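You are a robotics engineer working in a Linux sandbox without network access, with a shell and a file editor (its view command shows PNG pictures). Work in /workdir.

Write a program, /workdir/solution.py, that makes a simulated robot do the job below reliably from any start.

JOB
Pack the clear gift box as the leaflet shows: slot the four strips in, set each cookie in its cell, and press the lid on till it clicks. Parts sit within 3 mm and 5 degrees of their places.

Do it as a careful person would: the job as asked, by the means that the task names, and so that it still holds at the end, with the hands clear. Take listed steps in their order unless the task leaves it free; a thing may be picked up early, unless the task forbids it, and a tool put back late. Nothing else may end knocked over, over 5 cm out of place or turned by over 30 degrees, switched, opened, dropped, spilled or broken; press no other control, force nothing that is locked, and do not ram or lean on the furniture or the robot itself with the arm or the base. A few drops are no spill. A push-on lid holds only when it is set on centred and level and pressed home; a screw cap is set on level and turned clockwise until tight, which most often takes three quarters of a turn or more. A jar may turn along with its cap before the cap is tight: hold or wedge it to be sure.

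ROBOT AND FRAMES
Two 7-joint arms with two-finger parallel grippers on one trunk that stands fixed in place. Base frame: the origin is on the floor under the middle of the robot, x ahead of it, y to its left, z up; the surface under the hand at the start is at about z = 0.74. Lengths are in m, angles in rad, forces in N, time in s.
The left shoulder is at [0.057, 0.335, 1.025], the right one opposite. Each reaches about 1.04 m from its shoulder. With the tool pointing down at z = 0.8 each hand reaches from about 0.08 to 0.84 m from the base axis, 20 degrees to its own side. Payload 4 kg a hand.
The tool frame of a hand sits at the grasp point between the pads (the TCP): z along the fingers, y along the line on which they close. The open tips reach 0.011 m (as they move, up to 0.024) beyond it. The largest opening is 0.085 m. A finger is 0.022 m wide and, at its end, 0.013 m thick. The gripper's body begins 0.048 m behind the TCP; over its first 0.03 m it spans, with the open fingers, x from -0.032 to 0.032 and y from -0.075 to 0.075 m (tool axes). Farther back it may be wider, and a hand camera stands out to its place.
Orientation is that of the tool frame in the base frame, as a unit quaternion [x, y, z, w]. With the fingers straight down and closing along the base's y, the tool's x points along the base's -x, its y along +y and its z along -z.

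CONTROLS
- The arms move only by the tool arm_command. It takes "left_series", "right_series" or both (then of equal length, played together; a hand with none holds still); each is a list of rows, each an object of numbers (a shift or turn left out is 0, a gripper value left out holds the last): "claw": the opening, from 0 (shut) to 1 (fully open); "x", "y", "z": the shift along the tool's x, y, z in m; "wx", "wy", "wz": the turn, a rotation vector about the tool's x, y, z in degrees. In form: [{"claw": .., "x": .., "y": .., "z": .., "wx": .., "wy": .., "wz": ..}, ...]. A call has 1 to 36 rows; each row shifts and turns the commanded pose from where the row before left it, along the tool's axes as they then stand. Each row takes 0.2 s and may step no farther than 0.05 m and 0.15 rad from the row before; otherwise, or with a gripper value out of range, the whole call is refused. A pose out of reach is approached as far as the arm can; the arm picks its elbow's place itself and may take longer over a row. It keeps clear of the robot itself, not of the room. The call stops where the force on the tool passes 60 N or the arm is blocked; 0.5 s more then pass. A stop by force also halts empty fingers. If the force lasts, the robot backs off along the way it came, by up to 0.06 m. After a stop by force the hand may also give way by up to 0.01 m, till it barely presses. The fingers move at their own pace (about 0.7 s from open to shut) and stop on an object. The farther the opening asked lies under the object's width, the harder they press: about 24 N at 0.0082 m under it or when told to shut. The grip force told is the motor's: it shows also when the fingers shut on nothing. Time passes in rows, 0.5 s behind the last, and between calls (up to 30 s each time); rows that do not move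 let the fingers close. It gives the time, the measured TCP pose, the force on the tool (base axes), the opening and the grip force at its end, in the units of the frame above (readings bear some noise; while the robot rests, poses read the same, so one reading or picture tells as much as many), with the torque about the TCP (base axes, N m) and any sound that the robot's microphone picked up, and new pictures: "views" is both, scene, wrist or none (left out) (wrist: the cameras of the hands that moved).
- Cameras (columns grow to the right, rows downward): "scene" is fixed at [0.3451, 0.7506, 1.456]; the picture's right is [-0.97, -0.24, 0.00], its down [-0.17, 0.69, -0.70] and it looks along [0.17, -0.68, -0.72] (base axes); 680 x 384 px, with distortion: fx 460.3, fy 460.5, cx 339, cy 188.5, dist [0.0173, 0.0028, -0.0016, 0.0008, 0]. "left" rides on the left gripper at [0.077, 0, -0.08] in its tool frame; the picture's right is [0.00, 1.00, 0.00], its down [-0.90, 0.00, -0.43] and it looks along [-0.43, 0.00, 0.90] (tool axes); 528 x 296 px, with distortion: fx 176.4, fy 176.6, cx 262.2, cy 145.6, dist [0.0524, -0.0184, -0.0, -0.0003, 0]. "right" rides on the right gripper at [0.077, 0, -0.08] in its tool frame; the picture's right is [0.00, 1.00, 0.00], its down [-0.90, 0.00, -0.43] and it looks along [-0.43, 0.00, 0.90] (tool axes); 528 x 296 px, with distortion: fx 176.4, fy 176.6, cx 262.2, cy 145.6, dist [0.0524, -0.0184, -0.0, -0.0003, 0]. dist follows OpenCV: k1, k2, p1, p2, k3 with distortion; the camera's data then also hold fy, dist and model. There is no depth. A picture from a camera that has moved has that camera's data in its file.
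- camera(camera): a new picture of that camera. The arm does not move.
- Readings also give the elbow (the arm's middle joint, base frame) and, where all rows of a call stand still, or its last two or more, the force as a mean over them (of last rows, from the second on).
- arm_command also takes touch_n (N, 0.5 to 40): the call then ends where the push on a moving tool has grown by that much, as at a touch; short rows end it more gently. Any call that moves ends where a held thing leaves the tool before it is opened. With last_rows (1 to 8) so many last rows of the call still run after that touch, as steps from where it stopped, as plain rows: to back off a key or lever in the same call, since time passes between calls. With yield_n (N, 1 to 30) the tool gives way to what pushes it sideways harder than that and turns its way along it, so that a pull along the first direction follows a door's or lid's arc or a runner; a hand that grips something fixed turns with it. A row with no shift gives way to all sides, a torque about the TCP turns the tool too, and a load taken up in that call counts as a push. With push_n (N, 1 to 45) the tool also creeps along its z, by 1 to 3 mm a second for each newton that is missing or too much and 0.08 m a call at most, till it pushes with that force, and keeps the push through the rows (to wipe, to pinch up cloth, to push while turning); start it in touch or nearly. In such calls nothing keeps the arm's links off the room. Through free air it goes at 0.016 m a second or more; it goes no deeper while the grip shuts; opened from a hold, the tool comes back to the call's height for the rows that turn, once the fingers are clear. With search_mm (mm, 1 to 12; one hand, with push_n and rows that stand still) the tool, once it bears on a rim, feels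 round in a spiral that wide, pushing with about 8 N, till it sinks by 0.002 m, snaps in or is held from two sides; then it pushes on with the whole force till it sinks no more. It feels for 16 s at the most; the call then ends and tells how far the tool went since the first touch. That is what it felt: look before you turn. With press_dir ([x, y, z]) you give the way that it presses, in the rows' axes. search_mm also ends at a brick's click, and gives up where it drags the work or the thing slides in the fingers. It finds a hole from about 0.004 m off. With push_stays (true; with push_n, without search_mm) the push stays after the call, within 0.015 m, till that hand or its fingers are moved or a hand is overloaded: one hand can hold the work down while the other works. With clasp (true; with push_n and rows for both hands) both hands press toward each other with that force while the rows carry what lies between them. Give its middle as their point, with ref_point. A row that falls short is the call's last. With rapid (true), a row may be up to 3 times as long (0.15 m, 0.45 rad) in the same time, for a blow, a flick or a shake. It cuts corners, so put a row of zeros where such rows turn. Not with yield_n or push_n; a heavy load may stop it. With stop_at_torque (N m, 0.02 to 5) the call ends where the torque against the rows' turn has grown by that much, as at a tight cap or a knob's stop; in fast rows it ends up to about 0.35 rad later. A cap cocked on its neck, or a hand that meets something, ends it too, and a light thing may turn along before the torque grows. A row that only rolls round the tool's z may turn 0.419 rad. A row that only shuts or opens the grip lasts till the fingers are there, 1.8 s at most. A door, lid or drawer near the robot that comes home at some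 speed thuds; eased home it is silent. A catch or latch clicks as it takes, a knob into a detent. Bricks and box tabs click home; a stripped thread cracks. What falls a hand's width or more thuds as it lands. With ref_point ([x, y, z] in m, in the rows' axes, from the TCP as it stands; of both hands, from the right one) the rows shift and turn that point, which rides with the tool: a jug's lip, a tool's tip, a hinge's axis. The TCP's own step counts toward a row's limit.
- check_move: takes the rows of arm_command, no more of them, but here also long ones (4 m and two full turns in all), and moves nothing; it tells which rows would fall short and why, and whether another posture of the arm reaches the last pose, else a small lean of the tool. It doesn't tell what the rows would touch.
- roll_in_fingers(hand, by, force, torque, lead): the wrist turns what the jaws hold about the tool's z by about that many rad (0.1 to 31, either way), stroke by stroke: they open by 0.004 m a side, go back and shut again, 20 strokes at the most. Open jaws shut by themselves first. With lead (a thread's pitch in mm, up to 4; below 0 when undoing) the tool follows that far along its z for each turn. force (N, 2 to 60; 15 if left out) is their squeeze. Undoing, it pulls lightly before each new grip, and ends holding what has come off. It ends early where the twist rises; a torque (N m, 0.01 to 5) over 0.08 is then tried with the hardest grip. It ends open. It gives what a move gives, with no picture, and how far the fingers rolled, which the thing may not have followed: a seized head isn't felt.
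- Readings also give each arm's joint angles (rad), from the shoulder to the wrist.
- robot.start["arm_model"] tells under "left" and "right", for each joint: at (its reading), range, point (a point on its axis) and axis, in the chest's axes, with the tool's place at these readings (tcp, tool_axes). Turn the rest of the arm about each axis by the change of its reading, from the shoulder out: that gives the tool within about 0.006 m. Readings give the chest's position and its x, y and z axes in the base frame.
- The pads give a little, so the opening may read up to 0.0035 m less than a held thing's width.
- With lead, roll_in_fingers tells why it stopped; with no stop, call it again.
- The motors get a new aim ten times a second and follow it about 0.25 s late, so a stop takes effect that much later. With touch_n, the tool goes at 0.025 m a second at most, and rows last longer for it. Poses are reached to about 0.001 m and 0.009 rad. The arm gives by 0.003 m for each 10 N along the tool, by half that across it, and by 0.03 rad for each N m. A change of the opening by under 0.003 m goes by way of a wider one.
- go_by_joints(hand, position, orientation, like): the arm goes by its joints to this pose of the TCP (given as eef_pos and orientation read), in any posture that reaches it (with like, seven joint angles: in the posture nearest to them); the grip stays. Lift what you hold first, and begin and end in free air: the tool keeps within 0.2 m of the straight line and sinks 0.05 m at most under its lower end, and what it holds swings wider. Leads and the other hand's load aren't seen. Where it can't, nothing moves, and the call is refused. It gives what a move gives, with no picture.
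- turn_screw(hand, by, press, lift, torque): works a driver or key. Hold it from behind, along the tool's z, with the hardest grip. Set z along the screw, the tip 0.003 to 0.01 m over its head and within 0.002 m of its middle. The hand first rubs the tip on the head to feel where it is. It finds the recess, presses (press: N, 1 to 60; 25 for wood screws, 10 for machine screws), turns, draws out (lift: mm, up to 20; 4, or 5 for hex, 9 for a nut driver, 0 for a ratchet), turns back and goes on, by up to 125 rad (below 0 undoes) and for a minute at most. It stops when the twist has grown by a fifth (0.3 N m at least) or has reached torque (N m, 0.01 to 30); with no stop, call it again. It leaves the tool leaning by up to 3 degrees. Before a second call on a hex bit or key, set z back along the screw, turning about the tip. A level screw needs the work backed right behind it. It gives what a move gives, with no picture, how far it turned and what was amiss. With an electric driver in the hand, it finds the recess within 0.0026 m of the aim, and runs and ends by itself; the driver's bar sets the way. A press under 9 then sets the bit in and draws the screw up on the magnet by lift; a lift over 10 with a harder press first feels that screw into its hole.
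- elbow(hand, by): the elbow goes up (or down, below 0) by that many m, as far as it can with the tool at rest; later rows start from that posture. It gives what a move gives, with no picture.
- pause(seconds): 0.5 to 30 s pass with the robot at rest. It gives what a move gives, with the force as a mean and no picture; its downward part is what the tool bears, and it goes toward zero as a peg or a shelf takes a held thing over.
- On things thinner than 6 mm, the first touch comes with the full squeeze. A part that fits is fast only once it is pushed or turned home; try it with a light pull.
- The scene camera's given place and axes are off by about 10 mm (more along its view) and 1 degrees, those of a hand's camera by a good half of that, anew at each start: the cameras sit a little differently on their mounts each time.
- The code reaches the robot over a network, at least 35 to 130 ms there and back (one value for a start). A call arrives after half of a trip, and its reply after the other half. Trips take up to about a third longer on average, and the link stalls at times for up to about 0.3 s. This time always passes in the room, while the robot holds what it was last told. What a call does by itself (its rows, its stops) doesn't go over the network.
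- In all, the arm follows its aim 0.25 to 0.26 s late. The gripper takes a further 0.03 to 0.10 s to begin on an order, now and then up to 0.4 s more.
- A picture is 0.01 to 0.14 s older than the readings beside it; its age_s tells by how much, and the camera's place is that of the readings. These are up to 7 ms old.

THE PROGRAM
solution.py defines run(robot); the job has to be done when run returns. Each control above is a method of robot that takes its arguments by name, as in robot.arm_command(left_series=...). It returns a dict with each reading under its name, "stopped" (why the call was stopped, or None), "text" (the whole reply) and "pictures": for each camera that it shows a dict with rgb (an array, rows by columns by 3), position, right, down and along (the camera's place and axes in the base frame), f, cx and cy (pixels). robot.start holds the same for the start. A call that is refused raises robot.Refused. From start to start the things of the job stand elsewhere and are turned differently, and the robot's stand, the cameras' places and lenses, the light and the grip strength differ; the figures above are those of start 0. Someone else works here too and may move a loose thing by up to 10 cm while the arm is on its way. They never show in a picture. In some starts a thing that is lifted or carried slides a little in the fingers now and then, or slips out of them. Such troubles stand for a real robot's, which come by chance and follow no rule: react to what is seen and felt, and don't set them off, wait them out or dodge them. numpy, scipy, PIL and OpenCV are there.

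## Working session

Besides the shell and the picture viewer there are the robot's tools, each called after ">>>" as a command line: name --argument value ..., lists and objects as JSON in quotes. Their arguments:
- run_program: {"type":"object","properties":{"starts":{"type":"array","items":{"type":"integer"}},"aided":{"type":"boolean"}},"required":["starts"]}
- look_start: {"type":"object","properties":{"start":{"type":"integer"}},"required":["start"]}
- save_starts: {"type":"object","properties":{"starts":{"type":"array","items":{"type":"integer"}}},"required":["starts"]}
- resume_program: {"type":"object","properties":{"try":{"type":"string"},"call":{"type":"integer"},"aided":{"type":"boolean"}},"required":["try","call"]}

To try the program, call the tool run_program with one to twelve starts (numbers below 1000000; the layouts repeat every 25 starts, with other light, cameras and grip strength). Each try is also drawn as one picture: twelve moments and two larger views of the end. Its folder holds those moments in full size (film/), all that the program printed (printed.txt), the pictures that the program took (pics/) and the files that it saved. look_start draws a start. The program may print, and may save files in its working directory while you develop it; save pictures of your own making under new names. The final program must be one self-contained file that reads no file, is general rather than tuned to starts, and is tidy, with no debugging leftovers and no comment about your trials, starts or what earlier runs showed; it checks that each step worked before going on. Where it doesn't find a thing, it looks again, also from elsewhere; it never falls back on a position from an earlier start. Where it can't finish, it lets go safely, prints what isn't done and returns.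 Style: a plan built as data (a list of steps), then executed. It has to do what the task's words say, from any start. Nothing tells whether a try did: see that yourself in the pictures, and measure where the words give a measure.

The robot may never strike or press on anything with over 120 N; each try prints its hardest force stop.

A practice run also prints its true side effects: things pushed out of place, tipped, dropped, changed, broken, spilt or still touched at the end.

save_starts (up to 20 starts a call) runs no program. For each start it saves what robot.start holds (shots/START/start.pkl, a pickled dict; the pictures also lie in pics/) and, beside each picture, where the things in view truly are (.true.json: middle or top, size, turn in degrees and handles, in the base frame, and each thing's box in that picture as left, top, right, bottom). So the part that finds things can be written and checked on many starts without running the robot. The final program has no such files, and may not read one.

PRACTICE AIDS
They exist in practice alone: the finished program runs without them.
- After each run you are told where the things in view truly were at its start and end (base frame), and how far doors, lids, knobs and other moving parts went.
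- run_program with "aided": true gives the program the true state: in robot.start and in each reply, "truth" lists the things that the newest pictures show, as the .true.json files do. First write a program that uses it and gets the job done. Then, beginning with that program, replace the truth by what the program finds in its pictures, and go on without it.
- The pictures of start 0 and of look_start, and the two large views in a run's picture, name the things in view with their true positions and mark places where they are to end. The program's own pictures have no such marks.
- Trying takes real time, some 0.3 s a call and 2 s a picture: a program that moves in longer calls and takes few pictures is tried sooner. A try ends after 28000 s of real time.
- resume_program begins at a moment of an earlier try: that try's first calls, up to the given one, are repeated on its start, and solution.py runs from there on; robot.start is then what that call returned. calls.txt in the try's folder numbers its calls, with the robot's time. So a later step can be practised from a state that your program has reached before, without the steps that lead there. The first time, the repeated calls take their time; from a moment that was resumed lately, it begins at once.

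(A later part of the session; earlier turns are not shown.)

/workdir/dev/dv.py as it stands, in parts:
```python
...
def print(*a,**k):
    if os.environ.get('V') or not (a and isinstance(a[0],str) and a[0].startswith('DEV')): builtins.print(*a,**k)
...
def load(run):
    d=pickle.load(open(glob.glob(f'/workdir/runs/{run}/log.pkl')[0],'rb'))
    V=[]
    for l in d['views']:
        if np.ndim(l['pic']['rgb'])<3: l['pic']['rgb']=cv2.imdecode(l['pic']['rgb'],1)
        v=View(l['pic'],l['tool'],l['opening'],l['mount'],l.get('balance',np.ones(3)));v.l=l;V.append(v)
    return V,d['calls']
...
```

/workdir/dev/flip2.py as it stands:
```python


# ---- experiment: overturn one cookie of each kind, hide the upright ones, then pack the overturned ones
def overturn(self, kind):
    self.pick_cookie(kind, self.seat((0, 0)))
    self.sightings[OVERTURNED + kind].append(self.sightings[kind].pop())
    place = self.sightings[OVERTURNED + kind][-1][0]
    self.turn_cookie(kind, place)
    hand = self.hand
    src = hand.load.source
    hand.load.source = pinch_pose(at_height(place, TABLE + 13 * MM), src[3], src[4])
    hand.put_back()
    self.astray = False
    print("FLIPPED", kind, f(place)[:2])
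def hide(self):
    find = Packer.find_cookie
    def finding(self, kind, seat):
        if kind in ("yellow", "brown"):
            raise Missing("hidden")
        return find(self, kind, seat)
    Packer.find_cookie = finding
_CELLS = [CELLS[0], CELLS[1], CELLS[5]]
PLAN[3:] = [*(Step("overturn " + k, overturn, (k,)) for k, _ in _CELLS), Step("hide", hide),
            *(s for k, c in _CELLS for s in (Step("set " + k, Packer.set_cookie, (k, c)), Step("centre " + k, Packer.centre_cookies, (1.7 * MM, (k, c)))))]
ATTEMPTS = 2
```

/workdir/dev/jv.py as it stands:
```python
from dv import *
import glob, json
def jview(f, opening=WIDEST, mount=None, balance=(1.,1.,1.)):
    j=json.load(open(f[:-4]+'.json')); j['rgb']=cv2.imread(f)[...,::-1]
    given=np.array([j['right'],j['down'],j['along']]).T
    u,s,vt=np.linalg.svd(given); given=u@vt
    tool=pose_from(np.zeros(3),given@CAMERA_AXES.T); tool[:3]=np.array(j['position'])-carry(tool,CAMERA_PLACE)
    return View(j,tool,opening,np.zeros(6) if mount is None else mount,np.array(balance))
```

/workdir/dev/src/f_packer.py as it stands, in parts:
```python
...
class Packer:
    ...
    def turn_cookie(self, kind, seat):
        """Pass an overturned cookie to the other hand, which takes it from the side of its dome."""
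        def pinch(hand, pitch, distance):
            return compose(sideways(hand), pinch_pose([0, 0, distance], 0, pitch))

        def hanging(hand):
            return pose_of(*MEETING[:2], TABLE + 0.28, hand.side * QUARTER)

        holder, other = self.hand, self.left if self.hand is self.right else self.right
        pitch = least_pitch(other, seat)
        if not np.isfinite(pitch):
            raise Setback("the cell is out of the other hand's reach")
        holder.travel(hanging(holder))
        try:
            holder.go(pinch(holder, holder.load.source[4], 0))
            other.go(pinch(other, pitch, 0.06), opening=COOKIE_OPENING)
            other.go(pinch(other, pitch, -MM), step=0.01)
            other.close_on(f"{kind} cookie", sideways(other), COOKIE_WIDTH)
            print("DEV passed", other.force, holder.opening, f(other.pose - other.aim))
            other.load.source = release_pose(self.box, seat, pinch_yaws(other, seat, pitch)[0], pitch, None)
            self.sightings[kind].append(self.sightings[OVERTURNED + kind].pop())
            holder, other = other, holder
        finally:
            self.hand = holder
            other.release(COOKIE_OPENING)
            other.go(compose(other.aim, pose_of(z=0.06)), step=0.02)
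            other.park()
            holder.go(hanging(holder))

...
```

```bash
cd /workdir/dev; grep -n "class Hand" src/*.py; sed -n '/    def command(/,/    def go(/p' src/*.py; sed -n '/    def read(/,/^$/p' src/*.py; sed -n '/    def close_on(/,/    def drag(/p' src/*.py; grep -n "COOKIE_WAIST =\|COOKIE_FOOT =\|COOKIE_HEIGHT =" src/*.py; grep -n "stopped in row 1" -r ../runs/067_start318/calls.txt | head; python - <<'E'
import pickle
L = pickle.load(open("../runs/067_start318/log.pkl","rb"))
print(L["calls"][232][2]["stopped"]); print(L["calls"][232][2]["text"][:600])
E
```

```text
src/a_core.py:272:class Hand:
    def command(self, rows, **options):
        self.read(self.robot.arm_command(**{self.name + "_series": rows}, **options))

    def move(self, *targets, opening=None, step=0.04, **options):
        """Go through poses in straight lines, easing out at the end; True unless the arm was stopped."""
        poses = subdivide([self.aim, *targets], step)
        poses[1:-1] = [self.within_reach(pose) if pose[2] > TRAVEL - 6 * MM else pose for pose in poses[1:-1]]
        poses = subdivide(poses, 1.2 * step)
        last = poses[-1] - poses[-2]
        tail = min(3 * MM / (np.linalg.norm(last[:3]) + 1e-9), 0.5)
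        poses[-1:] = np.linspace(poses[-1] - tail * last, poses[-1], 7)
        rows = [row_between(before, after) for before, after in zip(poses, poses[1:])]
        if opening is not None:
            rows[0]["claw"] = float(opening / WIDEST)
        for first in range(0, len(rows), 36):
            self.command(rows[first:first + 36], **options)
            if self.stopped:
                break
        self.follow(np.array(poses) if "push_n" not in options else self.pose[None])
        return not self.stopped

    def follow(self, path):
        """Keep track of the pose that the arm aims at, from which the next rows will count."""
        if self.stopped and "row's line" in self.stopped:
            path = np.linspace(path[:-1], path[1:], 30).reshape(-1, 6)
            self.aim = path[np.linalg.norm(path[:, :3] - self.pose[:3], axis=1).argmin()]
        elif self.stopped or np.linalg.norm((self.pose - path[-1])[:3]) > 8 * MM:
            self.aim = self.pose.copy()
        else:
            self.aim = path[-1] + (self.pose - path[-1]) * [0.4, 0.4, 0.4, 0.12, 0.12, 0.12]

    def go(self, *targets, **options):
    def read(self, reply):
        place = np.array(reply[self.name + "_eef_pos"]) - [0, 0, self.level]
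        axes = Rotation.from_quat(reply[self.name + "_orientation"]).as_matrix() @ TOOL_AXES
        self.pose = pose_from(place, axes, self.bearing(place) + self.side * np.mean(WRIST_TURN))
        self.opening = reply[self.name + "_grip_width"]
        self.force = np.array(reply[self.name + "_wrist_force"])  # DEV
        self.stopped = reply["stopped"]
        self.heard = reply.get("heard") or ""

    def close_on(self, name, pose, width):
        self.grip(0)
        print("DEV grip", name, f(compose(inverse(self.aim), pose)), self.opening, self.force)
        self.load = Load(name, width, compose(inverse(self.aim), pose), self.aim.copy())
        self.check_load()

    def take(self, name, pose, width, grasp):
        """Come down on a thing at a pose, close the fingers on it and lift it."""
        gap = self.lower(grasp, grasp[2], touch=3, step=4 * MM)
        if gap > 1.5 * MM:
            gap = self.lower(grasp, grasp[2], touch=3)
        if gap > 5 * MM:
            raise Setback(f"the fingers met something beside the {name}")
        self.close_on(name, pose, width)
        self.rise()

    def drag(self, top, way, opening, turn, **options):
src/d_cookies.py:4:COOKIE_WAIST = 12.5 * MM
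src/d_cookies.py:5:COOKIE_HEIGHT = 26 * MM
src/d_cookies.py:6:COOKIE_FOOT = TABLE + 2 * MM
stopped in row 1 (left hand): the held thing left the tool; the commanded pose is now the measured one
time: 662.5
left_eef_pos: [0.4817, -0.0142, 1.2001]
left_orientation: [0.652, -0.267, 0.274, 0.655]
left_wrist_force: [0.0, 0.2, -0.1]
left_mean force: [-0.68, 4.08, 0.94]
left_wrist_torque: [-0.01, -0.01, -0.02]
left_grip_width: 0.0
left_finger_force: 33.1
left_joint angles: [-0.281, 0.511, -0.517, 1.82, -1.511, 1.278, 1.503]
left_elbow: [0.2522, 0.3921, 1.3919]
right_eef_pos: [0.4838, -0.0664, 1.1991]
right_orientation: [0.273, 0.653, 0.654, -0.269]
right_wrist_force: [-0.1, -0.5, -0.7]
right_mean force: [0.37, -4.11, -1.24]
right_wrist_torque: [0.01, 0.04, -0.01]
right_grip_width: 0.0353
ri
```

```bash
cd /workdir/dev; sed -i 's/other.go(pinch(other, pitch, -MM), step=0.01)/other.go(pinch(other, pitch, -5 * MM), step=0.01)/' src/f_packer.py; sed -i 's/^_CELLS = .*/_CELLS = [CELLS[1], CELLS[5]]/' flip2.py; grep -n "pinch(other" src/f_packer.py; cat src/*.py flip2.py wrap.py > ../solution.py; python -m py_compile ../solution.py
```

```text
389:            other.go(pinch(other, pitch, 0.06), opening=COOKIE_OPENING)
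390:            other.go(pinch(other, pitch, -5 * MM), step=0.01)
```

>>> run_program --starts '[318,321]' --aided true

```text
start 318: the program ran to its end; ended at 353 s after 135 calls; force stops 0; side effects: none; picture: runs/068_start318/film.png
truly, at the start (base frame, m): clear gift box middle [0.375, 0.081, 0.758], turned -94.0 degrees; red divider strip middle [0.522, 0.186, 0.76], turned -66.0 degrees; red divider strip middle [0.552, 0.2, 0.76], turned -66.0 degrees; red divider strip middle [0.583, 0.213, 0.76], turned -66.0 degrees; red divider strip middle [0.613, 0.227, 0.76], turned -66.0 degrees; white sugar cookie middle [0.525, -0.229, 0.753], turned 33.0 degrees; yellow pineapple cookie middle [0.352, -0.217, 0.753], turned 161.0 degrees; yellow pineapple cookie middle [0.416, -0.055, 0.757], turned -57.0 degrees; yellow pineapple cookie middle [0.329, -0.136, 0.757], turned 45.0 degrees; yellow pineapple cookie middle [0.535, 0.026, 0.753], turned 70.0 degrees; brown cocoa cookie middle [0.403, -0.142, 0.757], turned -54.0 degrees; brown cocoa cookie middle [0.343, -0.064, 0.757], turned -62.0 degrees; brown cocoa cookie middle [0.613, -0.257, 0.753], turned -106.0 degrees; brown cocoa cookie middle [0.521, -0.131, 0.757], turned 61.0 degrees; clear square lid middle [0.353, 0.31, 0.76], turned -169.0 degrees; blue grooved ring middle [0.433, -0.331, 0.765], turned -90.0 degrees
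truly, at the end (base frame, m): clear gift box middle [0.375, 0.081, 0.758], turned -94.0 degrees; red divider strip middle [0.522, 0.186, 0.76], turned -66.0 degrees; red divider strip middle [0.552, 0.2, 0.76], turned -66.0 degrees; red divider strip middle [0.583, 0.213, 0.76], turned -66.0 degrees; red divider strip middle [0.613, 0.227, 0.76], turned -66.0 degrees; white sugar cookie middle [0.525, -0.229, 0.753], turned 33.0 degrees; yellow pineapple cookie middle [0.352, -0.217, 0.753], turned 161.0 degrees; yellow pineapple cookie middle [0.416, -0.055, 0.757], turned -57.0 degrees; yellow pineapple cookie middle [0.427, 0.079, 0.757], turned 37.0 degrees; yellow pineapple cookie middle [0.535, 0.026, 0.753], turned 70.0 degrees; brown cocoa cookie middle [0.403, -0.142, 0.757], turned -54.0 degrees; brown cocoa cookie middle [0.431, 0.129, 0.757], turned -163.0 degrees; brown cocoa cookie middle [0.521, -0.131, 0.757], turned 61.0 degrees; clear square lid middle [0.353, 0.31, 0.76], turned -169.0 degrees; long cookie tray middle [0.444, -0.102, 0.744], turned -89.0 degrees; cocoa dough round middle [0.338, 0.564, 0.758], turned -90.0 degrees
64 FLIPPED yellow [ 329.3 -135.6]
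84 FLIPPED brown [343.2 -64.5]
135 The box is packed and shut.

start 321: the program ran to its end; ended at 127 s after 59 calls; force stops 0; side effects: none; picture: runs/068_start321/film.png
truly, at the start (base frame, m): clear gift box middle [0.528, 0.027, 0.758], turned -86.0 degrees; red divider strip middle [0.659, 0.177, 0.76], turned -88.0 degrees; red divider strip middle [0.692, 0.178, 0.76], turned -88.0 degrees; red divider strip middle [0.725, 0.18, 0.76], turned -88.0 degrees; red divider strip middle [0.758, 0.181, 0.76], turned -88.0 degrees; white sugar cookie middle [0.725, -0.295, 0.753], turned -119.0 degrees; yellow pineapple cookie middle [0.678, -0.114, 0.757], turned -113.0 degrees; yellow pineapple cookie middle [0.403, -0.103, 0.753], turned 26.0 degrees; yellow pineapple cookie middle [0.674, 0.021, 0.753], turned 138.0 degrees; yellow pineapple cookie middle [0.534, -0.185, 0.757], turned -96.0 degrees; brown cocoa cookie middle [0.558, -0.273, 0.753], turned -65.0 degrees; brown cocoa cookie middle [0.727, -0.195, 0.757], turned 105.0 degrees; brown cocoa cookie middle [0.79, 0.004, 0.753], turned 109.0 degrees; brown cocoa cookie middle [0.812, -0.217, 0.753], turned -93.0 degrees; clear square lid middle [0.522, 0.239, 0.76], turned 73.0 degrees; wooden strip rack middle [0.709, 0.179, 0.749], turned -88.0 degrees
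truly, at the end (base frame, m): clear gift box middle [0.48, 0.012, 0.758], turned -85.0 degrees; red divider strip middle [0.659, 0.177, 0.76], turned -88.0 degrees; red divider strip middle [0.692, 0.178, 0.76], turned -88.0 degrees; red divider strip middle [0.725, 0.18, 0.76], turned -88.0 degrees; red divider strip middle [0.758, 0.181, 0.76], turned -88.0 degrees; white sugar cookie middle [0.725, -0.295, 0.753], turned -119.0 degrees; yellow pineapple cookie middle [0.678, -0.114, 0.757], turned -113.0 degrees; yellow pineapple cookie middle [0.403, -0.103, 0.753], turned 26.0 degrees; yellow pineapple cookie middle [0.674, 0.021, 0.753], turned 138.0 degrees; yellow pineapple cookie middle [0.534, -0.185, 0.757], turned -96.0 degrees; brown cocoa cookie middle [0.558, -0.273, 0.753], turned -65.0 degrees; brown cocoa cookie middle [0.727, -0.195, 0.757], turned 105.0 degrees; brown cocoa cookie middle [0.79, 0.004, 0.753], turned 109.0 degrees; brown cocoa cookie middle [0.812, -0.217, 0.753], turned -93.0 degrees; clear square lid middle [0.522, 0.239, 0.76], turned 73.0 degrees; yellow fluted disc middle [0.497, -0.467, 0.761], turned -90.0 degrees
50 n yellow: the fingers met something beside the yellow cookie
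58 n yellow: the fingers met something beside the yellow cookie
59 wn; hide; set yellow; centre yellow; set brown; centre brown
```

```bash
cd /workdir; tail -n 32 runs/068_start321/dev.txt | cut -c1-220; echo; grep -n "grip\|passed\|landed\|short" runs/068_start318/dev.txt | cut -c1-200; sed -n '/^ATTEMPTS/,$p' dev/src/*.py | tail -n 90
```

```text
  6 done bring the arms into posture
  8 spot 0.37 57 0.93
 10 spot 0.49 103 1.0
 24 calib right [479.8  11.3 743.6  88.   -0.    0. ] [ -2.3   3.6  10.1   8.3  -3.  -13.8] 0.87
 24 balance [0.9818 0.9926 1.029 ]
 24 done measure the right camera on the box
 27 spot 0.59 109 1.0
 41 calib left [480.1  11.4 743.8  90.6  -0.    0. ] [ 3.7 -5.6  1.   3.1  4.7  1.8] 0.94
 41 balance [0.9442 0.9914 1.0798]
 41 done measure the left camera on the box
 44 sightings [ 0.38 -0.02] {'w': [], 'y': [[402, -102]], 'b': [], 'o': []}
 46 cookie yellow right [ 402.7 -102.9] 1.0
 48 hover 0 0.018 [-1.7  2.4] 0.93
 50 overturn yellow: the fingers met something beside the yellow cookie
 54 cookie yellow right [ 402.8 -102.9] 1.0
 56 hover 0 0.018 [-2.1  2.2] 0.85
 58 overturn yellow: the fingers met something beside the yellow cookie
 59 Not done: overturn yellow; overturn brown; hide; set yellow; centre yellow; set brown; centre brown

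14: 50 grip yellow cookie [  0.3   0.2 -20.1 105.    0.   -0. ] 0.0349 [-0.7 -0.3  0.2]
15: 56 grip yellow cookie [ -0.1  -0.3 -15.2  -0.   -0.   -0. ] 0.035 [ 1.6 -0.1  0.1]
16: 56 passed [ 1.6 -0.1  0.1] 0.0349 [-0.4  0.3  0.2 -0.1  0.  -0.2]
21: 70 grip brown cookie [ -0.3   0.3 -20.  -90.    0.   -0. ] 0.0345 [ 0.3 -0.4  1.2]
22: 76 grip brown cookie [  0.4   0.1 -14.9  -0.   -0.    0. ] 0.035 [ 0.1 -0.2  0.2]
23: 76 passed [ 0.1 -0.2  0.2] 0.0345 [-0.4  0.5  0.2  0.2 -0.   0.2]
31: 95 grip overturned yellow cookie [ -0.1  -0.4 -19.9  90.   -0.   -0. ] 0.0349 [ 0.  -0.3  1.3]
32:101 grip yellow cookie [ -0.1  -0.2 -15.3   0.    0.    0. ] 0.035 [-0.4  0.7  1.4]
33:101 passed [-0.4  0.7  1.4] 0.0349 [-0.4  0.6  0.1  0.1 -0.1  0. ]
38:112 landed (1, 0) [-1.   1.3] 1.0
42:118 grip overturned brown cookie [ -0.1   0.2 -19.8 -82.5   0.    0. ] 0.0348 [ 0.  -0.1  0.8]
43:124 grip brown cookie [  0.1  -0.1 -14.7  -0.    0.    0. ] 0.0352 [-1.1 -0.4  0. ]
44:124 passed [-1.1 -0.4  0. ] 0.0348 [-0.1  0.5  0.2  0.2  0.3  0.1]
49:135 landed (1, 1) [-0.5 -1.2] 1.0
ATTEMPTS = 5

PLAN = [
    Step("bring the arms into posture", Packer.take_postures),
    *(Step(f"measure the {name} camera on the box", Packer.calibrate, (name,)) for name in ("right", "left")),
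    *(step for name, up, turn, side in STRIPS for step in (
        Step(f"slot in the {name}", Packer.slot_strip, (up, turn, side)),
        Step(f"press down the {name}", Packer.press_strip, (turn, side)))),
    *(step for kind, cell in CELLS for step in (
        Step(f"set a {kind} cookie in cell {cell}", Packer.set_cookie, (kind, cell)),
        Step(f"centre the cookie in cell {cell}", Packer.centre_cookies, (1.7 * MM, (kind, cell))))),
    Step("check all cookies", Packer.centre_cookies, (2 * MM, *CELLS)),
    Step("press the lid on", Packer.press_lid, (2 * MM, *CELLS)),
    Step("check the lid", Packer.check_lid),
]


def carry_out(packer, step, failures):
    """Do one step, beginning it afresh after each setback; False if it cannot be done."""
    for attempt in range(ATTEMPTS):
        try:
            if attempt:
                packer.hand.back_off()
            step.action(packer, *step.arguments)
            return True
        except failures as failure:
            print(f"{step.title}: {failure}")
    return False


def run(robot):
    packer, failures, steps = Packer(robot), (Setback, robot.Refused), list(PLAN)
    while steps and carry_out(packer, steps[0], failures):
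        print("DEV done", steps[0].title)
        steps.pop(0)
    if steps:
        carry_out(packer, Step("take the hands away", Packer.withdraw), failures)
    print("Not done: " + "; ".join(step.title for step in steps) if steps else "The box is packed and shut.")
```

View /workdir/runs/068_start321/film.png

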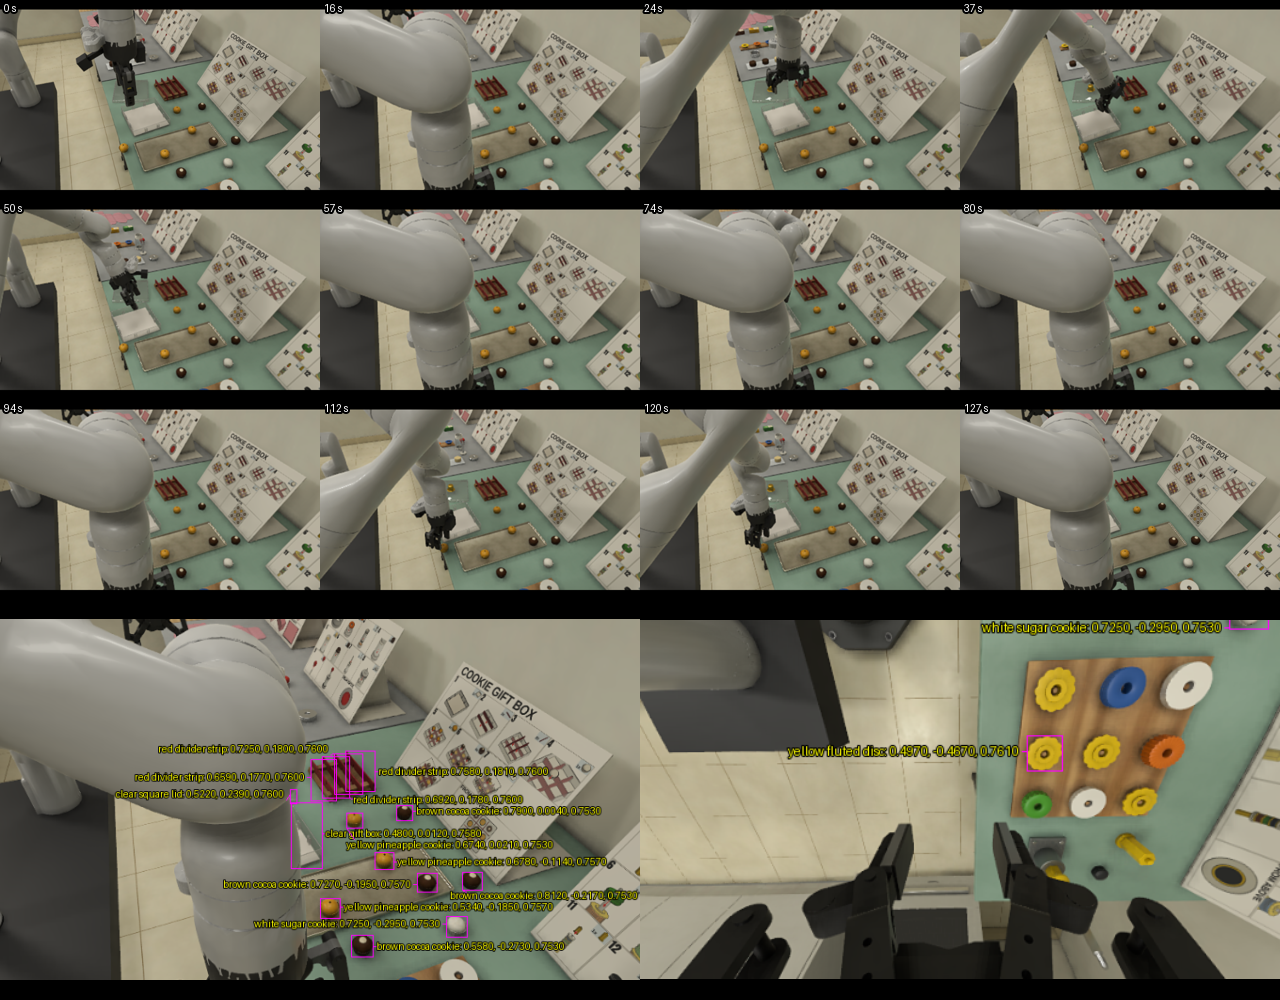

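```bash
cd /workdir; cp solution.py dev/harness_run068.py; cp dev/final_v16.py solution.py; python -m py_compile solution.py && cmp solution.py dev/final_v16.py && echo "solution.py = v16"; ls -l --time-style=full-iso dev/final_v16.py; ls -ld --time-style=full-iso runs/065_start560; ls runs/065_start560; grep -c "DEV\|pickle\|open(" solution.py; for d in runs/065_start*; do echo "== $d"; cut -c1-140 $d/printed.txt; done; cd dev; OMP_NUM_THREADS=1 timeout 240 python through.py '065_start*' 2>&1 | cut -c1-200
```

```text
solution.py = v16
-rw-r--r-- 1 agent agent 70717 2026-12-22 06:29:58.625106273 +0000 dev/final_v16.py
drwxr-xr-x 4 agent agent 4096 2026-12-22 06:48:19.933278137 +0000 runs/065_start560
calls.txt
film
film.png
pics
printed.txt
solution.py
0
== runs/065_start560
The box is packed and shut.
== runs/065_start561
The box is packed and shut.
== runs/065_start562
The box is packed and shut.
== runs/065_start563
measure the right camera on the box: the views of the box disagree
The box is packed and shut.
== runs/065_start564
The box is packed and shut.
== runs/065_start565
The box is packed and shut.
== runs/065_start566
set a yellow cookie in cell (1, 0): the yellow cookie is no longer where it was seen
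The box is packed and shut.
== runs/065_start567
The box is packed and shut.
== runs/065_start568
The box is packed and shut.
== runs/065_start569
The box is packed and shut.
== runs/065_start570
set a yellow cookie in cell (-1, 0): the yellow cookie is no longer where it was seen
centre the cookie in cell (1, 1): a cookie does not stay in the middle of its cell
The box is packed and shut.
== runs/065_start571
slot in the left strip, notches down: the left arm was stopped: stopped in row 6 (left hand): the held thing left the tool; the commanded po
set a brown cookie in cell (1, -1): the right arm was stopped: stopped in row 3 (right hand): the held thing left the tool; the commanded po
set a brown cookie in cell (-1, -1): no brown cookie was found
set a brown cookie in cell (-1, -1): no brown cookie was found
set a brown cookie in cell (-1, -1): no brown cookie was found
set a brown cookie in cell (-1, -1): no brown cookie was found
set a brown cookie in cell (-1, -1): no brown cookie was found
Not done: set a brown cookie in cell (-1, -1); centre the cookie in cell (-1, -1); check all cookies; press the lid on; check the lid
065_start560 cal 0.99 thru 0.88 0.7mm wrong [0.45 0.45 0.59] | cookies max 1.1 white 0.3 | knob 1.0 1.00
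065_start561 cal 0.98 thru 0.87 0.5mm wrong [0.44 0.49 0.56] | cookies max 1.6 white 1.1 | knob 0.8 1.00
065_start562 cal 0.98 thru 0.88 0.9mm wrong [0.44 0.49 0.56] | cookies max 1.4 white 0.5 | knob 1.0 0.98
065_start563 cal 0.98 thru 0.88 0.6mm wrong [0.49 0.51 0.55] | cookies max 1.4 white 1.1 | knob 1.5 1.00
065_start564 cal 0.99 thru 0.85 1.2mm wrong [0.47 0.49 0.54] | cookies max 2.0 white 1.3 | knob 0.7 0.93
065_start565 cal 0.98 thru 0.88 1.0mm wrong [0.46 0.46 0.57] | cookies max 1.4 white 0.6 | knob 1.3 1.00
065_start566 cal 0.99 thru 0.89 0.9mm wrong [0.46 0.52 0.56] | cookies max 1.6 white 0.8 | knob 1.9 1.00
065_start567 cal 0.98 thru 0.86 0.7mm wrong [0.45 0.49 0.56] | cookies max 1.4 white 1.4 | knob 1.3 1.00
065_start568 cal 1.00 thru 0.87 1.2mm wrong [0.47 0.51 0.56] | cookies max 1.6 white 0.6 | knob 0.3 1.00
065_start569 cal 0.99 thru 0.79 1.0mm wrong [0.44 0.45 0.52] | cookies max 1.5 white 1.3 | knob 0.6 1.00
065_start570 cal 0.99 thru 0.89 1.5mm wrong [0.47 0.5  0.57] | cookies max 1.3 white 0.7 | knob 1.3 1.00
065_start571 cal 0.99 thru 0.97 1.6mm wrong [0.55 0.56 1.  ] | cookies max 1.6 white 1.6 | knob 0.0 0.00
```

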